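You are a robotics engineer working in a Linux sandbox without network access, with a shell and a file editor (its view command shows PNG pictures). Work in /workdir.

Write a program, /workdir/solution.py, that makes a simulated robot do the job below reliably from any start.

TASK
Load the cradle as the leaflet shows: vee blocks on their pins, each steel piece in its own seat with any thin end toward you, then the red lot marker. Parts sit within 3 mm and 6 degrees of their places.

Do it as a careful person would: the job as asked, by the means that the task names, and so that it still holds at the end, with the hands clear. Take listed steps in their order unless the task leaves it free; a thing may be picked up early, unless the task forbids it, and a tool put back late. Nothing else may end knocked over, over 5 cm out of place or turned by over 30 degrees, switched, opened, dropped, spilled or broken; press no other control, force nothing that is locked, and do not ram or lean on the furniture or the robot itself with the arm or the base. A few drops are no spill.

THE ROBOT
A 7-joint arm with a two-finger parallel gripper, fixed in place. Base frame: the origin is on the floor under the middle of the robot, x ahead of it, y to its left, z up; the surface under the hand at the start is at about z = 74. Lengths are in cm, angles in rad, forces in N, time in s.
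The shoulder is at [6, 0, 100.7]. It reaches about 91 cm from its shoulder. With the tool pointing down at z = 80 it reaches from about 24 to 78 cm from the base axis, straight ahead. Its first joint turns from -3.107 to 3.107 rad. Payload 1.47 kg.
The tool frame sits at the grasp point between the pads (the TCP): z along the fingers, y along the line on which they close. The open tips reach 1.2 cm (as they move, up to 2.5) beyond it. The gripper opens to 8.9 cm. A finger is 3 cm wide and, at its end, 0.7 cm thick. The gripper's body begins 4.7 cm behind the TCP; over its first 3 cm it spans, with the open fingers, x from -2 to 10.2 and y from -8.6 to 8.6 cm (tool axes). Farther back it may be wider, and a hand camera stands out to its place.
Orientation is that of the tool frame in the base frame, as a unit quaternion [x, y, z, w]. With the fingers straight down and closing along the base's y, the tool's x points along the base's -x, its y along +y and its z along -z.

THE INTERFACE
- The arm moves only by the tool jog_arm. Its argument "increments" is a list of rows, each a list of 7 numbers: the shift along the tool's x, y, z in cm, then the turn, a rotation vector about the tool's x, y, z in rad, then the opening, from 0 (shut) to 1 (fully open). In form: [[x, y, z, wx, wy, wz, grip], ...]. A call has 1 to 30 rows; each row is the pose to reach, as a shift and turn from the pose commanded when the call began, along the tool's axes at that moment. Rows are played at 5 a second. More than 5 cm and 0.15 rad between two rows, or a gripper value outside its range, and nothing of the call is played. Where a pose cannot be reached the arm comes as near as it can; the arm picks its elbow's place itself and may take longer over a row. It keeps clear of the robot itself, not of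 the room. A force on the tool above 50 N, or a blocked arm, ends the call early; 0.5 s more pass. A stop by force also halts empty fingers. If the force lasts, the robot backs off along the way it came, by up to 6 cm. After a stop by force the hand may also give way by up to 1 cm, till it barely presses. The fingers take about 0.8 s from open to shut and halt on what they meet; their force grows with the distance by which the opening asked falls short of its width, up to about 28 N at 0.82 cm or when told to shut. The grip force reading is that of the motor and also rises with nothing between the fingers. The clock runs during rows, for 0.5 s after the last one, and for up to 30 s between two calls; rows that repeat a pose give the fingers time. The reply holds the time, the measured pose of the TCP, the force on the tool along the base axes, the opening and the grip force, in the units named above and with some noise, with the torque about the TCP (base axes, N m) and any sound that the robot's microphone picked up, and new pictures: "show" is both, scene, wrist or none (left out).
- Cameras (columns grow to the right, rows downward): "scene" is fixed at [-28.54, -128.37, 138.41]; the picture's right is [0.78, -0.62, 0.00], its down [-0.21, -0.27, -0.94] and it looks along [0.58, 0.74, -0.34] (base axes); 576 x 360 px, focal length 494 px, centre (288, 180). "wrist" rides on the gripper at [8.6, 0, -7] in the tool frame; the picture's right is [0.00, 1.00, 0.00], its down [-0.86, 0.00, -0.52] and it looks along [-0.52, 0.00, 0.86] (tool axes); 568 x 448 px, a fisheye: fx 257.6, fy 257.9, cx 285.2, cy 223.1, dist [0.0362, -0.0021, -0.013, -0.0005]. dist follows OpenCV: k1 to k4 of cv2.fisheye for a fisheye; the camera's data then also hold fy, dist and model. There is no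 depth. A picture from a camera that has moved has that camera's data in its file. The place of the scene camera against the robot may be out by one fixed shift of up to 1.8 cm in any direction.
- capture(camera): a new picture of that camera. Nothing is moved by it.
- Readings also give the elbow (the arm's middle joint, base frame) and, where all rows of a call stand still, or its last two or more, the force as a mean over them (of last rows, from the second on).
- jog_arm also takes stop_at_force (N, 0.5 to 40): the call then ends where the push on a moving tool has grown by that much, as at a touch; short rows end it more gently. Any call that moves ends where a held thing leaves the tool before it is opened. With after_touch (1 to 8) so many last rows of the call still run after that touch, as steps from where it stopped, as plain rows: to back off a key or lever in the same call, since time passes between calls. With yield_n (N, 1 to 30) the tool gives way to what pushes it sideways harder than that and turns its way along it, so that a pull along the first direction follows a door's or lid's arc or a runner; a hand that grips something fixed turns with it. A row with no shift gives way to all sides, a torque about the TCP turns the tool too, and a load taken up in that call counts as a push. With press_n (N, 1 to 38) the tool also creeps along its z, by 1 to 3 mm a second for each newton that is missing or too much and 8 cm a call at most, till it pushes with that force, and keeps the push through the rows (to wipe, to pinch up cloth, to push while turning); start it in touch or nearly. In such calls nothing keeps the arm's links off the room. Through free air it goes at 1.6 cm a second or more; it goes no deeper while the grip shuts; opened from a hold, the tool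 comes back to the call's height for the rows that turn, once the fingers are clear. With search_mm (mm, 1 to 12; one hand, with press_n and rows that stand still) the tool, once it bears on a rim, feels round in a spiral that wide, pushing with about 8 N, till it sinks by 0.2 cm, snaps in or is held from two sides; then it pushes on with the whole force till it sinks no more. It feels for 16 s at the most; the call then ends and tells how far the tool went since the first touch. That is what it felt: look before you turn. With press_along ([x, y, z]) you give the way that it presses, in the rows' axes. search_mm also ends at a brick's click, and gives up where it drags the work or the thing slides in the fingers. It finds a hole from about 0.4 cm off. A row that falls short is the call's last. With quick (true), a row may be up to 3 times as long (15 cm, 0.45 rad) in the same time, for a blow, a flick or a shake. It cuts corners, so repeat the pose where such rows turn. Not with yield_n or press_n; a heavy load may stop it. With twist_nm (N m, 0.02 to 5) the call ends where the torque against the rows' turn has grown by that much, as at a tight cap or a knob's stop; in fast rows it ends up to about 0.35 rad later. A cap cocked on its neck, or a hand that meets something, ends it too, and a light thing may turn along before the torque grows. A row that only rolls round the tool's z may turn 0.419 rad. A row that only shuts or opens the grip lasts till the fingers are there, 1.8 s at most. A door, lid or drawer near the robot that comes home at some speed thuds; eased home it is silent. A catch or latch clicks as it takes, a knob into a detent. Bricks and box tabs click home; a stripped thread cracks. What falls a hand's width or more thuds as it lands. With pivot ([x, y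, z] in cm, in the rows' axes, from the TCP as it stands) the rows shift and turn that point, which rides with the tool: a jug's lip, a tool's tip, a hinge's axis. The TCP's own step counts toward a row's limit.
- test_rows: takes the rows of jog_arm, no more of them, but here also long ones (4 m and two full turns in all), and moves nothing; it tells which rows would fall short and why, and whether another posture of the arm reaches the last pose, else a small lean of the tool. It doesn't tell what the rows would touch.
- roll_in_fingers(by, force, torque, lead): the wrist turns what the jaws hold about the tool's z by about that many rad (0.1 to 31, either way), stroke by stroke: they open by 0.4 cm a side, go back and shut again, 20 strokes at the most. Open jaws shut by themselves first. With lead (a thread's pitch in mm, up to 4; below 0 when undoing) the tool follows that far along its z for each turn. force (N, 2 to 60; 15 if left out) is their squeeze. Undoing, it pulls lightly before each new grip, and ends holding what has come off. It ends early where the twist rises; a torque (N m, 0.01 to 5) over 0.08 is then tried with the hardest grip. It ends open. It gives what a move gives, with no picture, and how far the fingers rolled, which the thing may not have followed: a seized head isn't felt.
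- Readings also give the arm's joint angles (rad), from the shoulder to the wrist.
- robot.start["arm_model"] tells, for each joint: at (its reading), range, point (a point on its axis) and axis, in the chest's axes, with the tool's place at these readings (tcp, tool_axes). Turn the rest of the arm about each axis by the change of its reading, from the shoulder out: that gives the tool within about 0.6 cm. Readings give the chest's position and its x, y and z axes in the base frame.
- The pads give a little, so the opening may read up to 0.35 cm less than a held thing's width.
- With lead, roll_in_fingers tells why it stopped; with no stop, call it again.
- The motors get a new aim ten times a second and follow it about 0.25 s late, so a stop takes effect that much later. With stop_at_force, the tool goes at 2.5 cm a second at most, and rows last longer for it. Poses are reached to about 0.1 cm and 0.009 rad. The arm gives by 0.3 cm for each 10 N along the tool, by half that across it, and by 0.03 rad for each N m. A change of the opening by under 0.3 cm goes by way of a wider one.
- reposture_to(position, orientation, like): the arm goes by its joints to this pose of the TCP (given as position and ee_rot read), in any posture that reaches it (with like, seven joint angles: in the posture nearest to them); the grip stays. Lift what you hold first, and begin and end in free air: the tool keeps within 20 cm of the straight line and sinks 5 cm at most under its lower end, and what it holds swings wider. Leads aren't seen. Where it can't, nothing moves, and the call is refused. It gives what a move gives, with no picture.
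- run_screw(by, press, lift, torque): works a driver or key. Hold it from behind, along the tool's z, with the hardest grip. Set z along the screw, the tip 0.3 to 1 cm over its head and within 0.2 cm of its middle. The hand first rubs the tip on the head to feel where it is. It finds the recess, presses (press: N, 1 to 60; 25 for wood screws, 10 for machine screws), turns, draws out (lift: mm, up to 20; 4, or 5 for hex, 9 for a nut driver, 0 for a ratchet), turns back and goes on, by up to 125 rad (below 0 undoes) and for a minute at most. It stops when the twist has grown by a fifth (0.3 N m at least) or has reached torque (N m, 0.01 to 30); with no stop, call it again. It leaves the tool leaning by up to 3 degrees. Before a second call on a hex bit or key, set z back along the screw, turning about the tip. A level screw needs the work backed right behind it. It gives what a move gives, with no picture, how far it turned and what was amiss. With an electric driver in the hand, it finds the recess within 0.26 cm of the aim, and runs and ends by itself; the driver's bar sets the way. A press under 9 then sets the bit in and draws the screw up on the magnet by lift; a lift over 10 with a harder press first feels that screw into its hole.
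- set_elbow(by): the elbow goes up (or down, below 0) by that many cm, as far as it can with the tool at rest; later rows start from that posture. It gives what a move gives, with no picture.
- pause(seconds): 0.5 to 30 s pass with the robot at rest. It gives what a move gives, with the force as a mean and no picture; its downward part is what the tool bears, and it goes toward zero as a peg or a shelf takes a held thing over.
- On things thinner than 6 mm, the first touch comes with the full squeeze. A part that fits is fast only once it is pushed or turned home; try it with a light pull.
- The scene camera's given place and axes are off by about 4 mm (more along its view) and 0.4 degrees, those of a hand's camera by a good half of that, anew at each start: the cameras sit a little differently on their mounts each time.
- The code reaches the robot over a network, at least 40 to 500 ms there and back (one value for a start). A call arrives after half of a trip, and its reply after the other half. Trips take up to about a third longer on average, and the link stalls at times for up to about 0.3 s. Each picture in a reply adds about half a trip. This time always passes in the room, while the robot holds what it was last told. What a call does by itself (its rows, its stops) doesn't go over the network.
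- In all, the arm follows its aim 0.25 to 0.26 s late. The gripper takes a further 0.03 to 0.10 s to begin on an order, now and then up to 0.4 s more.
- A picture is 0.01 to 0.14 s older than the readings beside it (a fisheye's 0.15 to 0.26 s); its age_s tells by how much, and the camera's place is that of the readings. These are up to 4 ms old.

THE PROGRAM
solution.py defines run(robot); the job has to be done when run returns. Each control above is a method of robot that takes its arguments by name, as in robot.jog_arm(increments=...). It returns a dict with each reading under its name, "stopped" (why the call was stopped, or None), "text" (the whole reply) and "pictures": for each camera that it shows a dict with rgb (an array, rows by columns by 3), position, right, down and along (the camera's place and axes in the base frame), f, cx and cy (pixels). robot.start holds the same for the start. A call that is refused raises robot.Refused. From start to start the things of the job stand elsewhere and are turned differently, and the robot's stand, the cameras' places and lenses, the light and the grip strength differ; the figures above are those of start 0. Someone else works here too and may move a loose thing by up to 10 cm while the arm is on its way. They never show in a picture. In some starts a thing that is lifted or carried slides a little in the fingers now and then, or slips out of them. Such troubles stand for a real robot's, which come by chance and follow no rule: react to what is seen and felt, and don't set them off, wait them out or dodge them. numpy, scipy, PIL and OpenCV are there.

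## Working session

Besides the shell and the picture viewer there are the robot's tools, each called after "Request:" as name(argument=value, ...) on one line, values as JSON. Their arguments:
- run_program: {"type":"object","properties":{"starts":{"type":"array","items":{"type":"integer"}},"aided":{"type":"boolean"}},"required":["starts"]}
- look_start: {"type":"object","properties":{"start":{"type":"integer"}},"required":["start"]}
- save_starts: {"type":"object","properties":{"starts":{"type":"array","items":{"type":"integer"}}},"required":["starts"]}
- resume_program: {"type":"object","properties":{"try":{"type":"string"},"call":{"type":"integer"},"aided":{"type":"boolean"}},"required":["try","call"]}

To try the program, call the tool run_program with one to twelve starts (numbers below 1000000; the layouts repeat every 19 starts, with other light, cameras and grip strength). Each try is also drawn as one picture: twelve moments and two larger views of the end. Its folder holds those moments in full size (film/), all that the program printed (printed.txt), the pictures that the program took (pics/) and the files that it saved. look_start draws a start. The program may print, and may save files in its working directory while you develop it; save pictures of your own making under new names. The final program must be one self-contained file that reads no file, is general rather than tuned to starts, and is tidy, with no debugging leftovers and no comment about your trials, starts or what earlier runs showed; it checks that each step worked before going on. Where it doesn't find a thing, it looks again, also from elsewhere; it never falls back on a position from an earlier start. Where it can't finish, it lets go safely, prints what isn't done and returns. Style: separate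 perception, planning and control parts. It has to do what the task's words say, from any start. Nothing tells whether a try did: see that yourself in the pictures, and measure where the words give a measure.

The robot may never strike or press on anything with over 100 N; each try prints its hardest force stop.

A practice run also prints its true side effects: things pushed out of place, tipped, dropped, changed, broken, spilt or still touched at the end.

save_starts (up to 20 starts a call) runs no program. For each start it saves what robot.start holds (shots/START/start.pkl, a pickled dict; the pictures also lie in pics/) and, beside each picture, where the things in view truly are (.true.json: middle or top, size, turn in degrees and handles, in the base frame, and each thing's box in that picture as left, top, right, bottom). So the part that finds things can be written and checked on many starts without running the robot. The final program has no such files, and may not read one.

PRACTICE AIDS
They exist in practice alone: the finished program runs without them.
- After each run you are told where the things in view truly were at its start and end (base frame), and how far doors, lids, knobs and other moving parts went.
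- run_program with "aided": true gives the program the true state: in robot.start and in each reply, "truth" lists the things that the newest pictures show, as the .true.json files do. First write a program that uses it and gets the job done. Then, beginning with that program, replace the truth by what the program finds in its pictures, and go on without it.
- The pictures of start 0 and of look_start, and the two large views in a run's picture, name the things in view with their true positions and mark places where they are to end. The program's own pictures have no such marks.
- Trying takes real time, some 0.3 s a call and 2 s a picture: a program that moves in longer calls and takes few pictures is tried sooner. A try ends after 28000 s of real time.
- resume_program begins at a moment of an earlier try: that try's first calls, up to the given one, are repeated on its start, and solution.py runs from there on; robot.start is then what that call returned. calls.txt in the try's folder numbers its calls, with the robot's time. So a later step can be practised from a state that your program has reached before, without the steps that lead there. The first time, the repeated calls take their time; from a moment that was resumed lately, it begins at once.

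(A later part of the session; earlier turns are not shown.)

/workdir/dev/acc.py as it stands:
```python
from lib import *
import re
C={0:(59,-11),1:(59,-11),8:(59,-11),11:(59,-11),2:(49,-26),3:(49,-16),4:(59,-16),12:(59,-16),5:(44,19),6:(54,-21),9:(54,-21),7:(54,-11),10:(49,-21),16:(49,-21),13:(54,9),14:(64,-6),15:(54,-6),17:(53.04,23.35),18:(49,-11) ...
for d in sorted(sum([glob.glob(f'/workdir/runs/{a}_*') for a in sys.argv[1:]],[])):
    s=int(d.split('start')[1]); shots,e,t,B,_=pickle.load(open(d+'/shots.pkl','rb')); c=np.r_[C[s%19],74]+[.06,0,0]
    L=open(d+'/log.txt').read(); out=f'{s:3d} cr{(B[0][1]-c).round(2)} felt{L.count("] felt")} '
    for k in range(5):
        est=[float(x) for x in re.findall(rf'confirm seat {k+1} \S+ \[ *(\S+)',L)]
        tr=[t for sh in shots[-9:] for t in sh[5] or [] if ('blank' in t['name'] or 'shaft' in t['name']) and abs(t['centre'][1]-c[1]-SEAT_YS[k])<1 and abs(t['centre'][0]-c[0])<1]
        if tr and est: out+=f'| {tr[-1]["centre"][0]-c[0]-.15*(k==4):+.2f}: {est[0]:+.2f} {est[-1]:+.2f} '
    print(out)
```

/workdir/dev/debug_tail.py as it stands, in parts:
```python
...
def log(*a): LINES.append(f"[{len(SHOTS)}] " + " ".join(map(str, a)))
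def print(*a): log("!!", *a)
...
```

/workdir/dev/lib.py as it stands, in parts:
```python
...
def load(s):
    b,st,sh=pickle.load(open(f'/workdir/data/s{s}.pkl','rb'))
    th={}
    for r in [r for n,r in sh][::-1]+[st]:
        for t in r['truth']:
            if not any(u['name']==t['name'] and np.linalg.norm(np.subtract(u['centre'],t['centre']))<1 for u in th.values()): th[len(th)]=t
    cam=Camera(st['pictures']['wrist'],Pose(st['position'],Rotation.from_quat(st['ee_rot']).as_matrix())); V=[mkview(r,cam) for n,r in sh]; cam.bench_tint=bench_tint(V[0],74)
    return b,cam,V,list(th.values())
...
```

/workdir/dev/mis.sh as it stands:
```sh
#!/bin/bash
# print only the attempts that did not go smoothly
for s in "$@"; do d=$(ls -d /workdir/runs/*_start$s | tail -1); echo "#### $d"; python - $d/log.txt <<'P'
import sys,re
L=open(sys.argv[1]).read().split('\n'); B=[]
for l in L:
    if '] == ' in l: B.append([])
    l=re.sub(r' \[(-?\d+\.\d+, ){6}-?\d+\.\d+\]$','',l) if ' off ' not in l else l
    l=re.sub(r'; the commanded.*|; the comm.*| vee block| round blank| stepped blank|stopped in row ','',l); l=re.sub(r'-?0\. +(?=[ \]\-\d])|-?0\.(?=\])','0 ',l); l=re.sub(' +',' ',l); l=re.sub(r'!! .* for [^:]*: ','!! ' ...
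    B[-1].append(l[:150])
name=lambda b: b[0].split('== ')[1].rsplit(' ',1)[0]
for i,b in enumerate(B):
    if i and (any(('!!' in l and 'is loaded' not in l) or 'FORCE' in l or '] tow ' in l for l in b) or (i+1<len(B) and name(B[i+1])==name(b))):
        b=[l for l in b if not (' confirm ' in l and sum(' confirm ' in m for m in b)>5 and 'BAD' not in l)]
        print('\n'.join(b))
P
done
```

Request:
run_program(starts=[17,23,31,25,26,28,37,19], aided=true)

```text
start 17: the program ran to its end; ended at 710 s after 284 calls; force stops 0; side effects: none; picture: runs/021_start17/film.png
truly, at the start (base frame, cm): low vee block middle [33.6, 52.3, 75.3], turned 137.0 degrees; low vee block middle [46.1, 17.4, 75.3], turned 137.0 degrees; low vee block middle [27.1, 52.6, 75.3], turned -50.0 degrees; low vee block middle [43.9, 47.7, 75.3], turned -55.0 degrees; low vee block middle [32.0, 16.6, 75.3], turned 2.0 degrees; low vee block middle [55.2, 39.9, 75.3], turned -46.0 degrees; high vee block middle [17.5, 30.0, 75.6], turned -31.0 degrees; high vee block middle [40.0, 15.4, 75.6], turned 94.0 degrees; low vee block middle [25.0, 36.0, 75.3], turned -99.0 degrees; lot marker middle [32.0, 39.3, 76.2], turned 150.0 degrees; dark round blank middle [53.6, 8.5, 75.4], turned -162.0 degrees; bright round blank middle [88.0, -7.2, 75.7], turned -97.0 degrees; rusty stepped blank middle [85.0, 10.7, 75.5], turned 37.0 degrees; rusty stepped blank middle [71.7, -11.8, 76.9], turned 47.0 degrees; flanged shaft middle [51.0, -4.4, 75.4], turned -117.0 degrees
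truly, at the end (base frame, cm): low vee block middle [41.4, 29.2, 77.7], turned 135.0 degrees; low vee block middle [51.7, 30.8, 77.7], turned -45.0 degrees; low vee block middle [45.7, 24.8, 77.7], turned -45.0 degrees; low vee block middle [58.9, 11.6, 77.7], turned 135.0 degrees; low vee block middle [56.1, 26.4, 77.7], turned -45.0 degrees; low vee block middle [60.4, 22.0, 77.7], turned 135.0 degrees; high vee block middle [54.5, 16.0, 78.0], turned -45.0 degrees; high vee block middle [50.1, 20.5, 78.0], turned 135.0 degrees; low vee block middle [64.8, 17.6, 77.7], turned -45.0 degrees; lot marker middle [41.1, 35.4, 78.6], turned -135.0 degrees; dark round blank middle [44.4, 32.2, 79.6], turned -45.0 degrees; bright round blank middle [48.7, 27.8, 79.5], turned -45.0 degrees; rusty stepped blank middle [57.5, 19.0, 79.7], turned -45.0 degrees; rusty stepped blank middle [53.1, 23.4, 79.7], turned -45.0 degrees; flanged shaft middle [62.0, 14.7, 79.4], turned -45.0 degrees; leaflet middle [72.4, 45.5, 87.3], turned -38.0 degrees
1 mishaps; [127] !! The cradle is loaded.

start 23: the program ran to its end; ended at 859 s after 319 calls; force stops 0; side effects: none; picture: runs/021_start23/film.png
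truly, at the start (base frame, cm): low vee block middle [64.9, 18.1, 75.3], turned -164.0 degrees; low vee block middle [47.5, -13.3, 75.3], turned -49.0 degrees; low vee block middle [75.8, 20.9, 75.3], turned 79.0 degrees; low vee block middle [70.8, -1.9, 75.3], turned 153.0 degrees; low vee block middle [38.2, -17.4, 75.3], turned 104.0 degrees; low vee block middle [38.5, 6.0, 75.3], turned -95.0 degrees; low vee block middle [39.5, -6.5, 75.3], turned -112.0 degrees; high vee block middle [46.6, -5.1, 75.6], turned -81.0 degrees; high vee block middle [55.6, 23.7, 75.6], turned 57.0 degrees; low vee block middle [50.1, -20.0, 75.3], turned 83.0 degrees; lot marker middle [49.8, 8.2, 76.2], turned 125.0 degrees; dark round blank middle [63.1, -37.8, 75.7], turned 100.0 degrees; bright round blank middle [44.5, -56.9, 75.9], turned -80.0 degrees; rusty stepped blank middle [75.8, -45.9, 75.7], turned 106.0 degrees; rusty stepped blank middle [51.9, -44.2, 76.1], turned 100.0 degrees; flanged shaft middle [42.8, -28.9, 75.4], turned -174.0 degrees
truly, at the end (base frame, cm): low vee block middle [54.9, -9.8, 77.7], turned -90.0 degrees; low vee block middle [63.3, -9.8, 77.7], turned 90.0 degrees; low vee block middle [54.9, -28.4, 77.7], turned 90.0 degrees; low vee block middle [63.3, -22.2, 77.7], turned 90.0 degrees; low vee block middle [54.9, -3.6, 77.7], turned -90.0 degrees; low vee block middle [63.3, -28.4, 77.7], turned -90.0 degrees; high vee block middle [54.9, -16.0, 78.0], turned 90.0 degrees; high vee block middle [54.9, -22.2, 78.0], turned 90.0 degrees; low vee block middle [63.3, -16.0, 77.7], turned -90.0 degrees; dark round blank middle [59.2, -3.6, 79.6], turned 90.0 degrees; bright round blank middle [59.3, -9.8, 79.5], turned 90.0 degrees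; rusty stepped blank middle [59.0, -22.2, 79.7], turned -90.0 degrees; rusty stepped blank middle [59.1, -16.0, 79.7], turned -90.0 degrees; flanged shaft middle [59.3, -28.4, 79.4], turned -90.0 degrees; leaflet middle [87.7, -17.5, 87.3], turned -86.0 degrees; notched board middle [56.1, -49.8, 74.9], turned 10.0 degrees
2 mishaps; [143] !! The cradle is loaded.

start 31: the program ran to its end; ended at 682 s after 273 calls; force stops 0; side effects: none; picture: runs/021_start31/film.png
truly, at the start (base frame, cm): low vee block middle [64.4, 18.4, 75.3], turned -56.0 degrees; low vee block middle [43.9, -0.8, 75.3], turned 45.0 degrees; low vee block middle [51.0, 12.2, 75.3], turned 39.0 degrees; low vee block middle [69.8, 7.0, 75.3], turned -78.0 degrees; low vee block middle [71.9, 27.1, 75.3], turned 78.0 degrees; low vee block middle [63.5, 11.1, 75.3], turned 62.0 degrees; low vee block middle [47.6, -23.7, 75.3], turned -143.0 degrees; high vee block middle [80.2, 10.2, 75.6], turned -34.0 degrees; high vee block middle [40.5, 13.0, 75.6], turned 52.0 degrees; low vee block middle [57.2, 19.0, 75.3], turned 56.0 degrees; lot marker middle [54.3, 25.9, 76.2], turned 152.0 degrees; dark round blank middle [75.8, -47.5, 75.4], turned 11.0 degrees; bright round blank middle [39.0, -19.2, 75.3], turned -170.0 degrees; rusty stepped blank middle [70.4, -42.5, 75.5], turned -151.0 degrees; rusty stepped blank middle [43.9, -59.7, 76.3], turned -161.0 degrees; flanged shaft middle [44.0, -37.6, 75.4], turned -108.0 degrees
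truly, at the end (base frame, cm): low vee block middle [54.9, -9.8, 77.7], turned 90.0 degrees; low vee block middle [63.3, -22.2, 77.7], turned 90.0 degrees; low vee block middle [63.3, -28.4, 77.7], turned 90.0 degrees; low vee block middle [54.9, -28.4, 77.7], turned 90.0 degrees; low vee block middle [63.3, -9.8, 77.7], turned 90.0 degrees; low vee block middle [63.3, -16.0, 77.7], turned -90.0 degrees; high vee block middle [54.9, -22.2, 78.0], turned -90.0 degrees; high vee block middle [54.9, -16.0, 78.0], turned 90.0 degrees; low vee block middle [54.9, -3.6, 77.7], turned 90.0 degrees; dark round blank middle [59.2, -3.6, 79.6], turned 90.0 degrees; bright round blank middle [59.1, -9.8, 79.5], turned -90.0 degrees; rusty stepped blank middle [59.1, -22.2, 79.7], turned 90.0 degrees; rusty stepped blank middle [59.1, -16.0, 79.7], turned -90.0 degrees; flanged shaft middle [59.2, -28.4, 79.4], turned -90.0 degrees; leaflet middle [87.5, -16.1, 87.3], turned -88.0 degrees; notched board middle [51.8, -52.5, 74.9], turned -4.0 degrees
0 mishaps; [125] !! The cradle is loaded.

start 25: the program ran to its end; ended at 308 s after 121 calls; force stops 0; side effects: none; picture: runs/021_start25/film.png
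truly, at the start (base frame, cm): low vee block middle [42.0, -12.5, 75.3], turned 161.0 degrees; low vee block middle [42.2, 7.9, 75.3], turned -61.0 degrees; low vee block middle [54.2, 14.1, 75.3], turned -161.0 degrees; low vee block middle [59.6, 3.7, 75.3], turned 107.0 degrees; low vee block middle [36.3, 24.8, 75.3], turned -35.0 degrees; low vee block middle [35.4, 12.9, 75.3], turned 25.0 degrees; high vee block middle [70.3, 20.3, 75.6], turned 105.0 degrees; high vee block middle [42.1, 0.4, 75.6], turned -70.0 degrees; low vee block middle [33.8, -12.9, 75.3], turned -60.0 degrees; lot marker middle [38.5, -5.5, 76.2], turned 123.0 degrees; dark round blank middle [57.0, -46.4, 75.4], turned -92.0 degrees; bright round blank middle [35.0, -69.1, 75.3], turned -82.0 degrees; rusty stepped blank middle [57.5, -62.8, 76.1], turned 159.0 degrees; rusty stepped blank middle [37.6, -34.9, 75.5], turned -160.0 degrees; flanged shaft middle [39.5, -53.7, 76.0], turned -94.0 degrees; leaflet middle [74.8, -16.7, 87.3], turned -90.0 degrees
truly, at the end (base frame, cm): low vee block middle [58.3, -14.8, 77.7], turned -90.0 degrees; low vee block middle [58.3, -27.2, 77.7], turned 90.0 degrees; low vee block middle [76.2, 8.4, 75.3], turned 27.0 degrees; low vee block middle [58.3, -33.4, 77.7], turned -90.0 degrees; low vee block middle [58.3, -8.6, 77.7], turned 90.0 degrees; low vee block middle [36.3, 24.8, 75.3], turned -35.0 degrees; low vee block middle [36.4, 13.1, 75.0], turned 44.0 degrees; high vee block middle [70.3, 20.3, 75.6], turned 105.0 degrees; high vee block middle [42.1, 0.4, 75.6], turned -70.0 degrees; low vee block middle [58.3, -21.0, 77.7], turned 90.0 degrees; lot marker middle [38.5, -5.5, 76.2], turned 123.0 degrees; dark round blank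 middle [57.0, -46.4, 75.4], turned -92.0 degrees; bright round blank middle [35.0, -69.1, 75.3], turned -82.0 degrees; rusty stepped blank middle [57.5, -62.8, 76.1], turned 159.0 degrees; rusty stepped blank middle [37.6, -34.9, 75.5], turned -160.0 degrees; flanged shaft middle [39.5, -53.7, 76.0], turned -94.0 degrees
15 mishaps; [56] !! Not done: low vee block for near pins 1, low vee block for nea

start 26: the program ran to its end; ended at 633 s after 259 calls; force stops 0; side effects: none; picture: runs/021_start26/film.png
truly, at the start (base frame, cm): low vee block middle [38.7, 11.7, 75.3], turned -81.0 degrees; low vee block middle [46.6, 32.9, 75.3], turned -112.0 degrees; low vee block middle [62.8, 2.5, 75.3], turned 74.0 degrees; low vee block middle [78.6, 17.9, 75.3], turned -136.0 degrees; low vee block middle [35.5, 22.8, 75.3], turned 110.0 degrees; low vee block middle [40.3, 25.6, 75.3], turned 92.0 degrees; low vee block middle [42.7, 6.2, 75.3], turned 160.0 degrees; high vee block middle [65.7, 22.7, 75.6], turned 130.0 degrees; high vee block middle [52.1, 19.3, 75.6], turned 48.0 degrees; low vee block middle [68.4, 15.5, 75.3], turned 136.0 degrees; lot marker middle [41.9, -2.8, 76.2], turned 162.0 degrees; dark round blank middle [37.8, -24.1, 75.4], turned -112.0 degrees; bright round blank middle [36.5, -37.2, 75.9], turned 97.0 degrees; rusty stepped blank middle [68.2, -50.3, 75.5], turned 166.0 degrees; rusty stepped blank middle [42.8, -31.5, 75.5], turned 90.0 degrees; flanged shaft middle [38.4, -52.0, 75.8], turned 105.0 degrees
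truly, at the end (base frame, cm): low vee block middle [58.3, -17.2, 77.7], turned -90.0 degrees; low vee block middle [49.9, -4.8, 77.7], turned -90.0 degrees; low vee block middle [58.3, 1.4, 77.7], turned 90.0 degrees; low vee block middle [49.9, -23.4, 77.7], turned 90.0 degrees; low vee block middle [58.3, -23.4, 77.7], turned 90.0 degrees; low vee block middle [49.9, 1.4, 77.7], turned 90.0 degrees; low vee block middle [58.3, -4.8, 77.7], turned -90.0 degrees; high vee block middle [49.9, -17.2, 78.0], turned -90.0 degrees; high vee block middle [49.9, -11.0, 78.0], turned 90.0 degrees; low vee block middle [58.3, -11.0, 77.7], turned 90.0 degrees; lot marker middle [54.1, 6.0, 78.6], turned -18.0 degrees; dark round blank middle [54.0, 1.4, 79.6], turned -90.0 degrees; bright round blank middle [54.0, -4.8, 79.5], turned 90.0 degrees; rusty stepped blank middle [54.0, -17.2, 79.7], turned -90.0 degrees; rusty stepped blank middle [54.1, -11.0, 79.7], turned -90.0 degrees; flanged shaft middle [54.2, -23.4, 79.4], turned -90.0 degrees
1 mishaps; [114] !! The cradle is loaded.

start 28: the program ran to its end; ended at 879 s after 287 calls; force stops 0; side effects: none; picture: runs/021_start28/film.png
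truly, at the start (base frame, cm): low vee block middle [67.9, -8.3, 75.3], turned -130.0 degrees; low vee block middle [42.1, 14.5, 75.3], turned -93.0 degrees; low vee block middle [40.0, -18.1, 75.3], turned 64.0 degrees; low vee block middle [59.1, 4.2, 75.3], turned 157.0 degrees; low vee block middle [34.0, 11.6, 75.3], turned 41.0 degrees; low vee block middle [60.7, -13.4, 75.3], turned 88.0 degrees; low vee block middle [49.4, 20.7, 75.3], turned 100.0 degrees; high vee block middle [33.1, -10.7, 75.6], turned -123.0 degrees; high vee block middle [38.3, 1.8, 75.6], turned 166.0 degrees; low vee block middle [79.8, 11.6, 75.3], turned -118.0 degrees; lot marker middle [50.5, 7.7, 76.2], turned 111.0 degrees; dark round blank middle [55.2, -58.5, 76.6], turned 10.0 degrees; bright round blank middle [40.5, -30.1, 75.3], turned -40.0 degrees; rusty stepped blank middle [60.9, -54.2, 76.9], turned 8.0 degrees; rusty stepped blank middle [68.5, -56.4, 75.5], turned -4.0 degrees; flanged shaft middle [41.7, -45.9, 75.8], turned 66.0 degrees
truly, at the end (base frame, cm): low vee block middle [58.3, -27.2, 77.7], turned -90.0 degrees; low vee block middle [58.3, -21.0, 77.7], turned -90.0 degrees; low vee block middle [58.3, -33.4, 77.7], turned 90.0 degrees; low vee block middle [49.9, -14.8, 77.7], turned 90.0 degrees; low vee block middle [49.9, -8.6, 77.7], turned 90.0 degrees; high vee block middle [49.9, -21.0, 78.0], turned -90.0 degrees; high vee block middle [49.9, -27.2, 78.0], turned -90.0 degrees; low vee block middle [49.9, -33.4, 77.7], turned 90.0 degrees; lot marker middle [54.1, -4.0, 78.6], turned -173.0 degrees; dark round blank middle [54.2, -8.6, 79.6], turned 90.0 degrees; bright round blank middle [54.1, -14.8, 79.5], turned 90.0 degrees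; rusty stepped blank middle [54.2, -21.0, 79.7], turned -90.0 degrees; rusty stepped blank middle [54.2, -27.2, 79.7], turned -90.0 degrees; flanged shaft middle [54.3, -33.4, 79.4], turned -90.0 degrees; leaflet middle [82.2, -15.5, 87.3], turned -88.0 degrees; notched board middle [48.4, -54.8, 74.9], turned 8.0 degrees
1 mishaps; [130] !! The cradle is loaded.

start 37: the program ran to its end; ended at 608 s after 256 calls; force stops 0; side effects: none; picture: runs/021_start37/film.png
truly, at the start (base frame, cm): low vee block middle [48.1, 15.2, 75.3], turned -158.0 degrees; low vee block middle [27.9, -6.3, 75.3], turned -173.0 degrees; low vee block middle [36.5, 21.3, 75.3], turned 86.0 degrees; low vee block middle [46.4, 33.7, 75.3], turned -76.0 degrees; low vee block middle [63.9, 17.7, 75.3], turned -96.0 degrees; low vee block middle [33.7, -0.5, 75.3], turned -34.0 degrees; low vee block middle [71.0, 29.8, 75.3], turned 117.0 degrees; high vee block middle [61.9, 4.7, 75.6], turned -125.0 degrees; high vee block middle [31.5, -12.3, 75.6], turned 30.0 degrees; low vee block middle [29.7, 7.5, 75.3], turned 53.0 degrees; lot marker middle [59.6, -2.5, 76.2], turned 30.0 degrees; dark round blank middle [51.6, -47.7, 76.8], turned 8.0 degrees; bright round blank middle [47.3, -58.6, 75.7], turned -1.0 degrees; rusty stepped blank middle [63.1, -47.0, 76.0], turned -83.0 degrees; rusty stepped blank middle [39.5, -50.7, 76.9], turned 8.0 degrees; flanged shaft middle [36.3, -22.6, 75.4], turned 146.0 degrees
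truly, at the end (base frame, cm): low vee block middle [53.3, -11.0, 77.7], turned -90.0 degrees; low vee block middle [44.9, 1.4, 77.7], turned 90.0 degrees; low vee block middle [44.9, -4.8, 77.7], turned -90.0 degrees; low vee block middle [53.3, -23.4, 77.7], turned -90.0 degrees; low vee block middle [53.3, -4.8, 77.7], turned 90.0 degrees; low vee block middle [44.9, -23.4, 77.7], turned -90.0 degrees; high vee block middle [44.9, -17.2, 78.0], turned 90.0 degrees; high vee block middle [44.9, -11.0, 78.0], turned 90.0 degrees; low vee block middle [53.3, -17.2, 77.7], turned 90.0 degrees; lot marker middle [49.1, 6.0, 78.6], turned 117.0 degrees; dark round blank middle [49.2, 1.4, 79.6], turned 90.0 degrees; bright round blank middle [49.1, -4.8, 79.5], turned 90.0 degrees; rusty stepped blank middle [49.1, -11.0, 79.7], turned -90.0 degrees; rusty stepped blank middle [49.2, -17.2, 79.7], turned -90.0 degrees; flanged shaft middle [49.3, -23.4, 79.4], turned -90.0 degrees; leaflet middle [76.0, -9.0, 87.3], turned -90.0 degrees
0 mishaps; [116] !! The cradle is loaded.

start 19: the program ran to its end; ended at 557 s after 233 calls; force stops 0; side effects: none; picture: runs/021_start19/film.png
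truly, at the start (base frame, cm): low vee block middle [81.9, 17.7, 75.3], turned 5.0 degrees; low vee block middle [40.4, 26.6, 75.3], turned -179.0 degrees; low vee block middle [46.3, 10.3, 75.3], turned -131.0 degrees; low vee block middle [72.9, 18.6, 75.3], turned 76.0 degrees; low vee block middle [42.1, 2.0, 75.3], turned -54.0 degrees; low vee block middle [67.2, 29.7, 75.3], turned 126.0 degrees; low vee block middle [48.1, -6.5, 75.3], turned 161.0 degrees; high vee block middle [37.0, -7.4, 75.6], turned -131.0 degrees; high vee block middle [64.4, 19.2, 75.6], turned -83.0 degrees; low vee block middle [57.1, 13.8, 75.3], turned -5.0 degrees; lot marker middle [48.9, 0.7, 76.2], turned 173.0 degrees; dark round blank middle [64.5, -33.4, 75.7], turned -116.0 degrees; bright round blank middle [46.0, -17.4, 75.3], turned 126.0 degrees; rusty stepped blank middle [68.2, -18.8, 75.5], turned 1.0 degrees; rusty stepped blank middle [40.6, -32.0, 75.5], turned 127.0 degrees; flanged shaft middle [64.1, -52.5, 75.7], turned 67.0 degrees
truly, at the end (base frame, cm): low vee block middle [54.9, -4.8, 77.7], turned 90.0 degrees; low vee block middle [54.9, 1.4, 77.7], turned -90.0 degrees; low vee block middle [63.3, -17.2, 77.7], turned -90.0 degrees; low vee block middle [63.3, -23.4, 77.7], turned 90.0 degrees; low vee block middle [63.3, -11.0, 77.7], turned 90.0 degrees; low vee block middle [54.9, -23.4, 77.7], turned -90.0 degrees; low vee block middle [63.3, -4.8, 77.7], turned -90.0 degrees; high vee block middle [54.9, -11.0, 78.0], turned -90.0 degrees; high vee block middle [54.9, -17.2, 78.0], turned -90.0 degrees; low vee block middle [63.3, 1.4, 77.7], turned 90.0 degrees; lot marker middle [59.1, 6.0, 78.6], turned -127.0 degrees; dark round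 blank middle [59.2, 1.4, 79.6], turned -90.0 degrees; bright round blank middle [59.2, -4.8, 79.5], turned 90.0 degrees; rusty stepped blank middle [59.2, -11.0, 79.7], turned -90.0 degrees; rusty stepped blank middle [59.2, -17.2, 79.7], turned -90.0 degrees; flanged shaft middle [59.3, -23.4, 79.4], turned -90.0 degrees
0 mishaps; [110] !! The cradle is loaded.
```

```bash
cd /workdir && dev/mis.sh 25 23 26 28 17 | head -120; cd dev && python acc.py 021
```

```text
#### /workdir/runs/021_start25
[11] == low for far pins 1 55.5
[12] measure low 0.91 [ 0.03 0.06 0 ]
[12] grasp low 0.3 [ 0.07 53.71 77.28 0 0 -1.34] 4.2 2.0 at [ 5.5 24.7 1.3] up [0 0 1.] in [ 0 0 2.]
[13] measure low 0.05 [ 0.13 0.03 0 ]
[13] !! it is not between the fingers
[41] == low for near pins 1 236.6
[42] measure low 0.87 [ 0.02 -0.06 0 ]
[42] grasp low 0.0 [ 0.41 32.02 76.98 0 0 0.02] 4.2 2.0 at [-18.7 33.8 1.3] up [0 0 1.] in [0 0 1.7]
[43] measure low 0.87 [-0.03 0.02 0 ]
[43] shut 1.99 [-0.7, -0.5, -0.2] [-0.02 -0.11 -0.03]
[43] !! 8: the held thing left the tool
[43] == low for near pins 1 252.3
[44] off [ 3.4 -1.53 0.32] [-0.03 0.05 -0.11] 8.89 [3.058, 0.944, -2.388, 3.014, 0.953, 0.7, -0.62]
[44] !! a move fell short
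[44] == low for near pins 1 260.3
[45] off [ 3.59 -1.7 0.19] [-0.03 0.05 -0.11] 8.89 [3.037, 0.939, -2.381, 3.012, 0.976, 0.703, -0.646]
[45] !! a move fell short
[45] == low for near pins 1 264.5
[46] off [ 3.46 -1.57 0.49] [-0.03 0.05 -0.1 ] 8.89 [3.058, 0.951, -2.396, 3.018, 0.963, 0.703, -0.642]
[46] !! a move fell short
[46] == low for near pins 1 268.4
[47] off [ 3.44 -1.47 0.21] [-0.03 0.05 -0.11] 8.89 [3.061, 0.937, -2.388, 3.018, 0.962, 0.691, -0.625]
[47] !! a move fell short
[47] == low for near pins 1 272.3
[48] off [ 3.3 -1.78 0.49] [-0.03 0.05 -0.1 ] 8.89 [3.061, 0.956, -2.41, 3.019, 0.946, 0.714, -0.635]
[48] !! a move fell short
[48] == low for near pins 1 276.3
[49] off [ 3.44 -1.57 0.3 ] [-0.03 0.05 -0.11] 8.89 [3.063, 0.937, -2.398, 3.016, 0.948, 0.695, -0.62]
[49] !! a move fell short
[49] == low for near pins 1 280.3
[50] off [ 3.41 -1.46 0.31] [-0.03 0.05 -0.11] 8.89 [3.067, 0.941, -2.391, 3.016, 0.948, 0.695, -0.611]
[50] !! a move fell short
[50] == low for near pins 1 284.2
[51] off [ 3.56 -1.8 0.21] [-0.02 0.05 -0.11] 8.89 [3.042, 0.942, -2.389, 3.016, 0.976, 0.703, -0.651]
[51] !! a move fell short
[51] == low for near pins 1 288.1
[52] off [ 3.45 -1.65 0.4 ] [-0.03 0.05 -0.11] 8.89 [3.056, 0.948, -2.396, 3.016, 0.956, 0.703, -0.627]
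[52] !! a move fell short
[52] == low for near pins 1 292.0
[53] off [ 3.36 -1.43 0.38] [-0.04 0.05 -0.11] 8.89 [3.061, 0.944, -2.389, 3.012, 0.946, 0.703, -0.613]
[53] !! a move fell short
[53] == low for near pins 1 295.9
[54] off [ 3.61 -1.76 0.37] [-0.02 0.05 -0.11] 8.89 [3.044, 0.944, -2.393, 3.016, 0.974, 0.702, -0.651]
[54] !! a move fell short
[54] == low for near pins 1 299.8
[55] off [ 3.42 -1.61 0.24] [-0.03 0.05 -0.11] 8.89 [3.053, 0.941, -2.389, 3.016, 0.963, 0.702, -0.632]
[55] !! a move fell short
[55] == low for near pins 1 303.7
[56] off [ 3.45 -1.52 0.16] [-0.03 0.05 -0.11] 8.89 [3.054, 0.942, -2.375, 3.016, 0.967, 0.695, -0.625]
[56] !! a move fell short
[56] == low for near pins 1 307.7
[56] !! Not done: low for near pins 1, low for near pins 2, low for near pins 5, high for near pins 3, high for near pins 4, dark for seat 1, bright f
[56] cpu 19

#### /workdir/runs/021_start23
[26] == low for far pins 4 145.7
[27] measure low 0.93 [ 0.01 -0.03 0 ]
[27] grasp low 0.0 [-0.5 36.58 76.97 0 0 -0.84] 4.2 2.0 at [-20.9 -1.4 1.3] up [0 0 1.] in [0 0 1.7]
[28] measure low 0.84 [-0.04 0.06 0 ]
[28] shut 1.98 [0.2, 0.1, 0.0] [ 0.18 -0.08 -0.06]
[28] !! 10: the held thing left the tool
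[28] == low for far pins 4 166.7
[32] measure low 0.73 [-0.02 -0.04 0 ]
[32] grasp low 20.0 [-0.43 48.66 76.58 0 0 0.62] 6.6 4.4 at [-8.9 -4.4 1. ] up [0 1. 0 ] in [-0.05 0 1.61]
[33] measure low 0.75 [-0.02 0.01 0 ]
[33] shut 4.42 [-0.9, -0.6, -0.2] [-0.02 0.02 -0.13]
[34] held [0.83 0.83 0.83] [-0.01 0 0 ] -0.0
[34] park 12.0 [ 0.43 43.08 76.71 0 0 -1.48] [ 0.2 -0.04 0.01]
[35] measure low 0.39 [ 0.06 -0.04 0 ]
[35] == low for far pins 4 207.8
[39] measure low 0.84 [ 0.03 -0.05 0 ]
[39] grasp low 13.3 [ 0.48 43.1 76.66 -1.08 -0.05 -1.53] 6.6 4.4 at [-13.8 33.9 1. ] up [ 0 1. 0 ] in [-0.4 0 2.86]
[40] measure low 0.65 [-0.03 -0.01 0 ]
[40] shut 4.39 [0.3, -0.2, 0.3] [-0.03 0.12 -0.03]
[41] held [0.94 0.94 0.94] [0.01 0 0 ] -0.0
[41] park 0.7 [ 0.47 42.94 77.64 -0.49 -0.03 1.62] [0.06 0.1 0.09]
[42] measure low 0.94 [-0.02 -0.01 0 ]
[87] == bright for seat 2 471.4
[90] measure bright 0.75 [ 0.03 0.02 -0.04]
[90] grasp bright 6.4 [-0.98 68.89 79.64 0 0 -0.41] 0.3 0 at [-14.4 -40.9 1.9] up [-1. -0.01 -0.01] in None
[90] touch [0.15 0.12 0.02] [-0.5, 0.6, 0.5]
[90] rolled [-0.04 0 0.03] [0.7, 0.5, -0.1] None
[90] == bright for seat 2 550.5
[93] measure rusty 0.94 [ 0.1 -0.38 -0.05]
[96] measure bright 0.77 [0 0.02 0.1 ]
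[96] grasp bright 8.6 [-1.05 66.68 77.83 0.49 -0.17 -1.9 ] 4.8 2.6 at [-14.5 -40.9 1.8] up [-1. 0 -0.01] in [-3.9 0 4.52]
[97] measure bright 0.84 [ 0 -0.02 0.02]
[97] shut 2.62 [-0.6, 0.2, -0.2] [0.05 0.03 0 ]
[97] tow [-5.06 -0.91 2.17] 2.62 None
[97] laid [-5.14 -0.95 -0.05] 2.62 [0.3, -0.8, -1.5]
[97] shut 2.61 [-0.1, -0.9, 1.5] [ 0.04 0 0.04]
[98] held [0.35 0.79 0.79] [0.31 0.01 0.29] -0.1
[99] held [0.5 0.5 0.5] [ 0.02 0 -0.02] 0.0
[99] down [ 0.11 -0.02 0.1 ]
[100] home 0.39 [ 0.03 -0.01 0 ]
[101] confirm seat 2 0.76 [ 0.07 -0.01 0 ] 0.002 
[109] == rusty for seat 4 713.8
[111] measure rusty 0.75 [-0.15 0.49 0.41]
[111] grasp rusty 4.3 [-0.59 81.97 77.74 0.02 -0.45 -2.19] 5.2 3.0 at [ 16.8 -29.8 1.9] up [-1. 0 -0.09] in [-0.98 0 2.39]
[112] measure rusty 0.41 [-0.21 -0.05 0 ]
[112] !! it is not between the fingers
#### /workdir/runs/021_start26
[31] == low for far pins 5 183.8
[32] measure low 0.9 [ 0.01 -0.02 0 ]
[32] grasp low 0.5 [ 0.66 37.29 76.97 0 0 1.27] 3.2 2.0 at [-18.5 33.7 1.3] up [0 0 1.] in [0 0 1.7]
[33] measure low 0.82 [ 0.02 0.02 0 ]
[33] shut 2.02 [-0.7, 0.0, 0.0] [-0.07 -0.03 -0.05]
[33] !! 13: the held thing left the tool
[87] == rusty for seat 4 476.7
[89] measure rusty 0.91 [ 0.15 -0.04 -0.14]
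[89] grasp rusty 8.9 [-0.62 77.58 77.38 -0.13 -0.24 -1.21] 4.0 1.8 at [ 14.3 -39.3 1.4] up [-1. -0.01 0 ] in [ 4.83 0 3.08]
[90] measure rusty 0.93 [-0.11 0 0 ]
[90] shut 1.8 [0.1, 0.2, -0.7] [-0.04 -0.03 0.04]
[90] tow [1.32 5.78 2.28] 1.8 None
[90] laid [1.38 5.78 0.14] 1.8 [0.4, -0.3, -1.4]
[90] shut 3.0 [-0.4, 0.5, -0.1] [ 0.04 -0.05 0.01]
[91] held [0.73 0.79 0.79] [-0.07 0.03 0.03] 0.0
[92] held [0.81 0.81 0.81] [0 0 0 ] 0.0
[92] down [-0.05 -0.01 0.03]
 17 cr[-0.01  0.03 -0.  ] felt0 | +0.00: +0.02 +0.06 
 19 cr[ 0.05  0.03 -0.03] felt2 | +0.14: +0.07 +0.08 | +0.14: +0.10 +0.13 | +0.14: +0.03 +0.08 | +0.14: +0.04 +0.11 | +0.09: -0.07 +0.00 
 23 cr[ 0.01  0.01 -0.03] felt0 | +0.14: +0.13 +0.13 | +0.24: +0.07 +0.19 | +0.04: -0.00 +0.03 | -0.06: -0.01 -0.02 | +0.09: +0.10 +0.13 
 25 cr[-0.02  0.02 -0.02] felt0 
 26 cr[-0.    0.01 -0.03] felt1 | -0.06: -0.05 -0.02 | -0.06: -0.05 -0.01 | +0.04: +0.02 +0.04 | -0.06: -0.03 -0.00 | -0.01: +0.03 +0.03 
 28 cr[ 0.01  0.01 -0.04] felt1 | +0.14: +0.08 +0.11 | +0.04: +0.02 +0.04 | +0.14: +0.10 +0.17 | +0.14: -0.02 +0.09 | +0.09: +0.11 +0.12 
 31 cr[-0.    0.02 -0.04] felt0 | +0.14: +0.12 +0.16 | +0.04: -0.05 +0.03 | +0.04: -0.05 +0.02 | +0.04: +0.06 +0.05 | -0.01: -0.02 +0.03 
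 37 cr[ 0.04 -0.01 -0.03] felt0 | +0.14: +0.12 +0.16 | +0.04: +0.19 +0.03 | +0.04: +0.01 +0.00 | +0.14: +0.05 +0.06 | +0.09: +0.05 +0.06 
```

```bash
cd /workdir && grep -E "shut|down|off" runs/021_start25/log.txt | sed -E 's/.*\] (shut|down).*(\[[^]]*\])$/\1 \2/' | head -20; grep -n "" runs/021_start25/calls.txt | sed -n '100,112p' | cut -c1-200; python - <<'E'
import pickle
s=pickle.load(open('shots/0/start.pkl','rb'))
m=s['arm_model']
print(m)
E
for d in runs/021_* runs/020_* runs/018_*; do python - $d <<'E'
import sys,re,numpy as np
L=open(sys.argv[1]+'/log.txt').read()
J=np.array([eval(x) for x in re.findall(r'(\[(?:-?\d+\.\d+, ){6}-?\d+\.\d+\])',L)])
print(sys.argv[1], J.min(0).round(1), J.max(0).round(1))
E
done
```

```text
shut [0.482, 0.504, -0.298, 2.005, 0.232, 0.665, -1.71]
down [0.22, 0.475, -0.401, 1.991, 0.267, 0.724, -1.911]
shut [0.368, 0.152, -0.674, 2.574, 0.213, 0.454, -0.159]
down [0.222, 0.548, -0.545, 1.918, 0.398, 0.784, -2.114]
shut [0.309, -0.11, -0.792, 2.829, -0.201, 0.396, 0.754]
down [1.988, -0.791, -2.217, 1.794, -0.777, 0.967, -1.463]
shut [2.218, -0.213, -2.061, 2.597, -0.433, 0.476, 1.599]
down [2.093, -0.735, -2.443, 1.696, -0.588, 0.92, -1.684]
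shut [2.69, -0.565, -2.382, 2.089, -0.606, 0.707, 0.377]
down [1.951, -0.915, -2.288, 1.515, -0.745, 1.054, -1.728]
shut [2.147, 0.339, -1.597, 2.74, 0.712, 0.529, -0.525]
[44]   off [ 3.4  -1.53  0.32] [-0.03  0.05 -0.11] 8.89 [3.058, 0.944, -2.388, 3.014, 0.953, 0.7, -0.62]
[45]   off [ 3.59 -1.7   0.19] [-0.03  0.05 -0.11] 8.89 [3.037, 0.939, -2.381, 3.012, 0.976, 0.703, -0.646]
[46]   off [ 3.46 -1.57  0.49] [-0.03  0.05 -0.1 ] 8.89 [3.058, 0.951, -2.396, 3.018, 0.963, 0.703, -0.642]
[47]   off [ 3.44 -1.47  0.21] [-0.03  0.05 -0.11] 8.89 [3.061, 0.937, -2.388, 3.018, 0.962, 0.691, -0.625]
[48]   off [ 3.3  -1.78  0.49] [-0.03  0.05 -0.1 ] 8.89 [3.061, 0.956, -2.41, 3.019, 0.946, 0.714, -0.635]
[49]   off [ 3.44 -1.57  0.3 ] [-0.03  0.05 -0.11] 8.89 [3.063, 0.937, -2.398, 3.016, 0.948, 0.695, -0.62]
[50]   off [ 3.41 -1.46  0.31] [-0.03  0.05 -0.11] 8.89 [3.067, 0.941, -2.391, 3.016, 0.948, 0.695, -0.611]
[51]   off [ 3.56 -1.8   0.21] [-0.02  0.05 -0.11] 8.89 [3.042, 0.942, -2.389, 3.016, 0.976, 0.703, -0.651]
[52]   off [ 3.45 -1.65  0.4 ] [-0.03  0.05 -0.11] 8.89 [3.056, 0.948, -2.396, 3.016, 0.956, 0.703, -0.627]
100:100 266.4 s jog_arm
101:101 268.4 s jog_arm
102:102 270.3 s jog_arm
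103:103 272.3 s jog_arm
104:104 274.2 s jog_arm
105:105 276.3 s jog_arm
106:106 278.3 s jog_arm
107:107 280.3 s jog_arm
108:108 282.2 s jog_arm
109:109 284.2 s jog_arm
110:110 286.1 s jog_arm
111:111 288.1 s jog_arm
112:112 290.0 s jog_arm
{'at': [-0.70564, -0.22637, 0.07906, 1.97955, 0.01815, 1.38771, 2.50943], 'range': [[-3.05433, 3.05433], [-2.02458, 2.05949], [-3.05433, 3.05433], [-0.05236, 3.15905], [-3.05433, 3.05433], [-1.65806, 3.10669], [-3.05433, 3.05433]], 'point': [[6.0, 0.0, 0.0], [6.0, 0.0, 0.0], [0.99, 4.27, 28.55], [5.14, 1.27, 29.73], [33.54, -19.33, 31.11], [33.54, -19.33, 31.11], [39.68, -23.82, 21.41]], 'axis': [[0.0, 0.0, 1.0], [0.6485, 0.7612, 0.0], [-0.1709, 0.1456, 0.9745], [0.5878, 0.8088, -0.0177], [0.7935, -0.5807, -0.182], [0.5906, 0.807, 0.0001], [0.0001, 0.0, -1.0]], 'slides': [False, False, False, False, False, False, False], 'tcp': [39.68, -23.82, 6.43], 'tool_axes': [[-1.0, -0.0003, -0.0001], [-0.0003, 1.0, 0.0], [0.0001, 0.0, -1.0]]}
runs/021_start17 [-0.1 -0.1 -0.8  0.8 -0.   0.4 -2.8] [1.5 1.3 0.2 2.8 0.6 1.5 1.6]
runs/021_start19 [-0.7 -0.1 -0.7  0.8 -0.3  0.4 -2.1] [0.5 1.2 0.4 2.8 0.4 1.5 2.6]
runs/021_start23 [-1.1 -0.  -0.6  0.6 -1.2  0.4 -2.5] [0.6 1.4 0.8 2.8 0.9 1.5 2.8]
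runs/021_start25 [ 0.2 -0.9 -2.4  1.5 -0.8  0.4 -2.1] [ 3.1  1.  -0.3  3.   1.   1.1  1.6]
runs/021_start26 [-0.7 -0.2 -0.4  0.6 -0.6  0.4 -2. ] [0.5 1.3 0.4 2.7 0.4 1.3 2.3]
runs/021_start28 [-0.2 -1.5 -2.7  0.7 -1.4  0.4 -2.4] [ 2.7  1.1 -0.2  2.9  0.9  1.7  3. ]
runs/021_start31 [-0.8  0.1 -0.8  0.6 -0.7  0.4 -2.1] [0.5 1.3 0.5 2.6 0.6 1.1 2.4]
runs/021_start37 [-1.  -0.6 -0.6  0.8 -0.4  0.3 -2.7] [0.8 1.2 0.6 3.1 0.6 1.2 1.8]
runs/020_start14 [-0.8  0.2 -0.3  0.6 -0.3  0.5 -2.2] [0.6 1.4 0.3 2.4 0.5 1.2 1.9]
runs/020_start16 [-0.9 -0.4 -1.2  0.7 -0.9  0.2 -2.7] [1.2 1.4 0.1 3.1 1.1 1.  1.5]
runs/020_start2 [-0.6 -0.4 -1.4  0.7 -0.6  0.3 -2.7] [1.1 1.4 0.  3.1 1.2 1.3 2.2]
runs/020_start8 [-0.9  0.  -0.8  0.7 -0.5  0.4 -2.2] [1.2 1.5 0.3 2.7 0.7 1.4 2.1]
runs/018_start0 [-1.1 -0.1 -0.7  0.8 -0.6  0.4 -2.2] [0.9 1.2 0.9 2.8 0.5 1.5 2.6]
runs/018_start1 [-0.7  0.  -0.9  0.7 -0.3  0.1 -2.5] [0.6 1.3 0.3 2.7 0.6 1.2 2.1]
runs/018_start10 [-0.8 -1.1 -1.9  0.7 -0.8  0.3 -3. ] [ 2.   1.4 -0.5  3.1  1.2  1.6  2.1]
runs/018_start11 [-1.   0.1 -0.6  0.7 -0.4  0.4 -2.3] [0.5 1.3 0.5 2.6 0.9 1.3 2. ]
runs/018_start13 [-1.4 -0.2 -0.1  1.1 -0.7  0.3 -1.8] [0.6 1.1 1.2 2.9 0.4 1.  1.9]
runs/018_start14 [-0.9  0.2 -0.7  0.6 -0.3  0.3 -2.3] [0.6 1.4 0.3 2.4 0.9 1.2 2.2]
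runs/018_start15 [-0.8 -0.1 -0.2  1.1 -0.5  0.4 -2.3] [0.5 1.  0.6 2.9 0.3 1.  1.6]
runs/018_start2 [-0.4  0.3 -0.8  1.6 -0.7  0.6 -1.9] [1.  0.9 0.3 2.2 0.7 1.4 2.4]
runs/018_start3 [-0.7 -0.4 -1.   1.2 -1.3  0.2 -2.8] [1.2 1.  0.6 3.1 0.5 1.2 2.9]
runs/018_start5 [-2.  -1.2 -0.1  0.9 -0.4  0.4 -2. ] [0.9 1.  2.7 2.9 1.3 1.1 1.2]
runs/018_start6 [-0.4 -1.4 -2.7  0.7 -1.3  0.3 -2.3] [3.  1.  0.1 2.8 0.4 1.5 2.9]
runs/018_start9 [-0.6 -0.5 -1.2  0.7 -0.7  0.4 -2.7] [ 1.2  1.4 -0.1  2.9  1.1  1.9  2.3]
```

View /workdir/runs/021_start25/film.png

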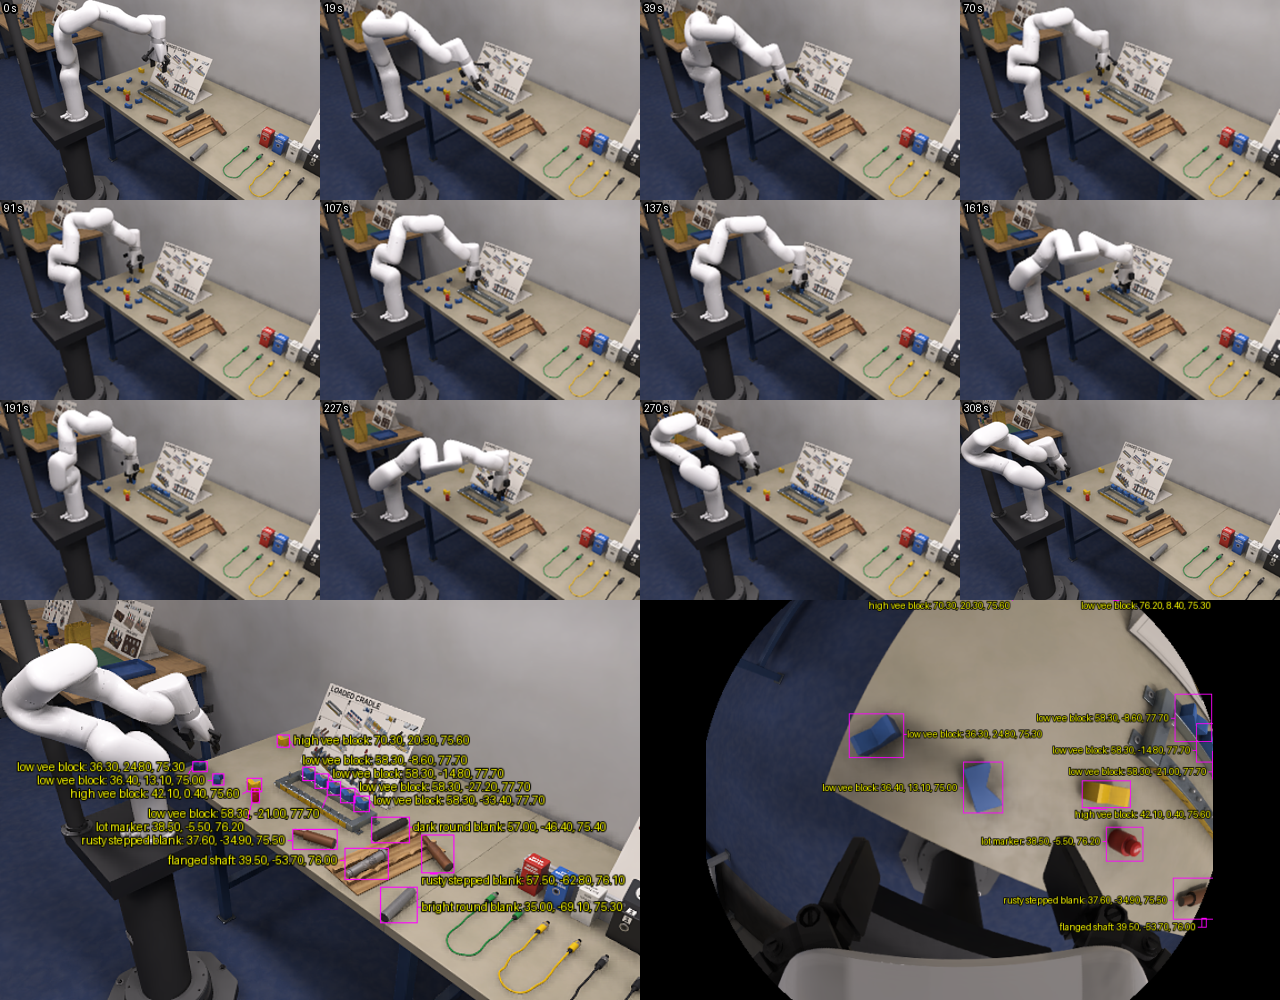

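```bash
cd /workdir/dev && cat lib.py | head -50; cat show.py; python - <<'E'
import pickle,numpy as np
shots=pickle.load(open('/workdir/runs/021_start23/shots.pkl','rb'))[0]
for i in (88,89,90,91,92,95,96,109,110,111):
    print(i,[(t['name'][:6],np.round(t['centre'],1).tolist(),t.get('turn')) for t in shots[i][5] if 'bright' in t['name'] or 'rusty' in t['name']])
E
python show.py 23 89 90 95 96
```

```text
import glob,pickle,sys,time
sys.path.append('/workdir/tmp'); from mont import mont
exec(compile(''.join(open(f).read() for f in sorted(glob.glob('/workdir/src/*.py'))),'/workdir/solution.py','exec'))
np.set_printoptions(suppress=True,precision=3,linewidth=200)
KINDS={k.name:k for k in (LOW,HIGH,MARKER,DARK,BRIGHT,STEPPED,SHAFT)}
def mkview(r,cam): return View(r['pictures']['wrist'],cam,Pose(r['position'],Rotation.from_quat(r['ee_rot']).as_matrix()),r['opening'])
def load(s):
    b,st,sh=pickle.load(open(f'/workdir/data/s{s}.pkl','rb'))
    th={}
    for r in [r for n,r in sh][::-1]+[st]:
        for t in r['truth']:
            if not any(u['name']==t['name'] and np.linalg.norm(np.subtract(u['centre'],t['centre']))<1 for u in th.values()): th[len(th)]=t
    cam=Camera(st['pictures']['wrist'],Pose(st['position'],Rotation.from_quat(st['ee_rot']).as_matrix())); V=[mkview(r,cam) for n,r in sh]; cam.bench_tint=bench_tint(V[0],74)
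    return b,cam,V,list(th.values())
def draw(v,bodies,scale=2,mask=False):
    im=v.picture['rgb'][:,:,::-1].copy()
    if mask: im[~v.usable]=im[~v.usable]//2+np.uint8([0,60,0])
    im=cv2.resize(im,None,fx=scale,fy=scale,interpolation=cv2.INTER_CUBIC)
    for b in bodies:
        p,a,o=b.solid.outline(b.pose.local(v.pose.p))
        for (x,y),oo in zip((v.project(b.pose.apply(p))+.5)*scale-.5,o):
            if abs(x)<5000 and abs(y)<5000: cv2.circle(im,(int(round(x)),int(round(y))),1 if scale>1.4 else 0,(0,255,0) if oo else (255,0,255),-1)
    return im
def crop(v,bodies,size=300,half=None):
    uv=v.project(bodies[0].pose.apply(bodies[0].solid.corners)); c=(uv.max(0)+uv.min(0))/2; h=half or np.ptp(uv,axis=0).max()/2*1.25+5
    sc=min(size/(2*h),8); im=draw(v,bodies,sc)
    return cv2.getRectSubPix(im,(size,size),tuple(map(float,np.round(c*sc))))
def loadcal(s):
    b,cam,V,th=load(s); cam.error,L=pickle.load(open(f'/workdir/data/c{s}.pkl','rb'))
    for v in V: v.apply_calibration(); v.usable=v._free_of_hand()
    return cam,V,th,[Body({**KINDS,'cradle':CRADLE}[n],Pose(p,R)) for n,p,R in L]

def truebody(t,off=np.zeros(3)):
    k=KINDS[t['name']]; c=np.array(t['centre'])+off; R=turn(np.radians(t['yaw'])*Z)
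    if k in RODS: return Body(k,Pose(c,R@turn(np.pi/2*X)))
    return Body(k,Pose(c-Z*t['size'][2]/2,R))
def log(*a): pass
def loadscene(s):
    cam,V,th,B=loadcal(s); sc=Scene(B[0]); K={**KINDS,'board':BOARD,'leaflet':LEAFLET}
    sc.bench,L=pickle.load(open(f'/workdir/data/w{s}.pkl','rb')); L=[Body(K[n],Pose(p,R)) for n,p,R in L]
    sc.leaflet,sc.board,*sc.loose=L
    return sc,V,th

ALLK={**KINDS,'board':BOARD,'leaflet':LEAFLET,'cradle':CRADLE,'pins and tabs':FITTINGS}
class Run:
    def __init__(s,n):
        s.dir=sorted(glob.glob(f'/workdir/runs/{n}') or glob.glob(f'/workdir/runs/{n}*' if isinstance(n,str) else f'/workdir/runs/*_start{n}'))[-1]
        s.shots,e,t,B,s.bench=pickle.load(open(s.dir+'/shots.pkl','rb')); s.cam=Camera(s.shots[0][0],Pose(*s.shots[0][1:3])); s.cam.error=e[:10]; s.cam.mount=Pose(e[10:13],turn(e[13:])) if len(e)>10 else s.cam.mount; s.cam.bench_tint=t
        s.bodies=[Body(ALLK[n],Pose(p,R)) for n,p,R in B]
    def __getitem__(s,i):
from lib import *
# show.py run pic pic ...
r=Run(int(sys.argv[1]) if '_' not in sys.argv[1] else sys.argv[1]); ims=[]
for i in map(int,sys.argv[2:]):
    B=[]
    if len(r.shots[i-1])>4 and r.shots[i-1][4]: sc=r.scene(i); B=sc.loose+list(sc.seated.values())
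    im=draw(r[i],B,1 if len(sys.argv)>4 else 1.5); cv2.putText(im,str(i),(5,20),0,.7,(0,255,255),2); ims.append(im[:int(im.shape[0]*.86),int(im.shape[1]*.06):-int(im.shape[1]*.06)])
n=min(3,len(ims)); ims+=[ims[0]*0]*(-len(ims)%n)
cv2.imwrite('/workdir/tmp/m1.png',np.vstack([np.hstack(ims[i:i+n]) for i in range(0,len(ims),n)]))
88 [('bright', [44.5, -56.9, 75.9], None), ('rusty ', [75.9, -45.9, 75.7], None), ('rusty ', [51.9, -44.6, 76.1], None)]
89 [('bright', [44.5, -56.9, 75.9], None), ('rusty ', [75.9, -45.9, 75.7], None), ('rusty ', [51.9, -44.6, 76.1], None)]
90 [('bright', [44.5, -56.9, 75.9], None), ('rusty ', [75.9, -45.9, 75.7], None), ('rusty ', [51.9, -44.6, 76.1], None)]
91 [('bright', [44.5, -56.9, 75.9], None), ('rusty ', [75.9, -45.9, 75.7], None), ('rusty ', [51.9, -44.6, 76.1], None)]
92 [('bright', [44.5, -56.9, 75.9], None), ('rusty ', [75.9, -45.9, 75.7], None), ('rusty ', [51.9, -44.6, 76.1], None)]
95 [('bright', [44.5, -56.9, 75.9], None), ('rusty ', [75.9, -45.9, 75.7], None), ('rusty ', [51.9, -44.6, 76.1], None)]
96 [('bright', [44.5, -56.9, 75.9], None), ('rusty ', [75.9, -45.9, 75.7], None), ('rusty ', [51.9, -44.6, 76.1], None)]
109 [('bright', [59.3, -9.8, 79.5], None), ('rusty ', [75.9, -45.9, 75.7], None), ('rusty ', [59.1, -16.0, 79.7], None)]
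110 [('bright', [59.3, -9.8, 79.5], None), ('rusty ', [75.9, -45.9, 75.7], None), ('rusty ', [59.1, -16.0, 79.7], None)]
111 [('bright', [59.3, -9.8, 79.5], None), ('rusty ', [75.9, -45.9, 75.7], None), ('rusty ', [59.1, -16.0, 79.7], None)]
```

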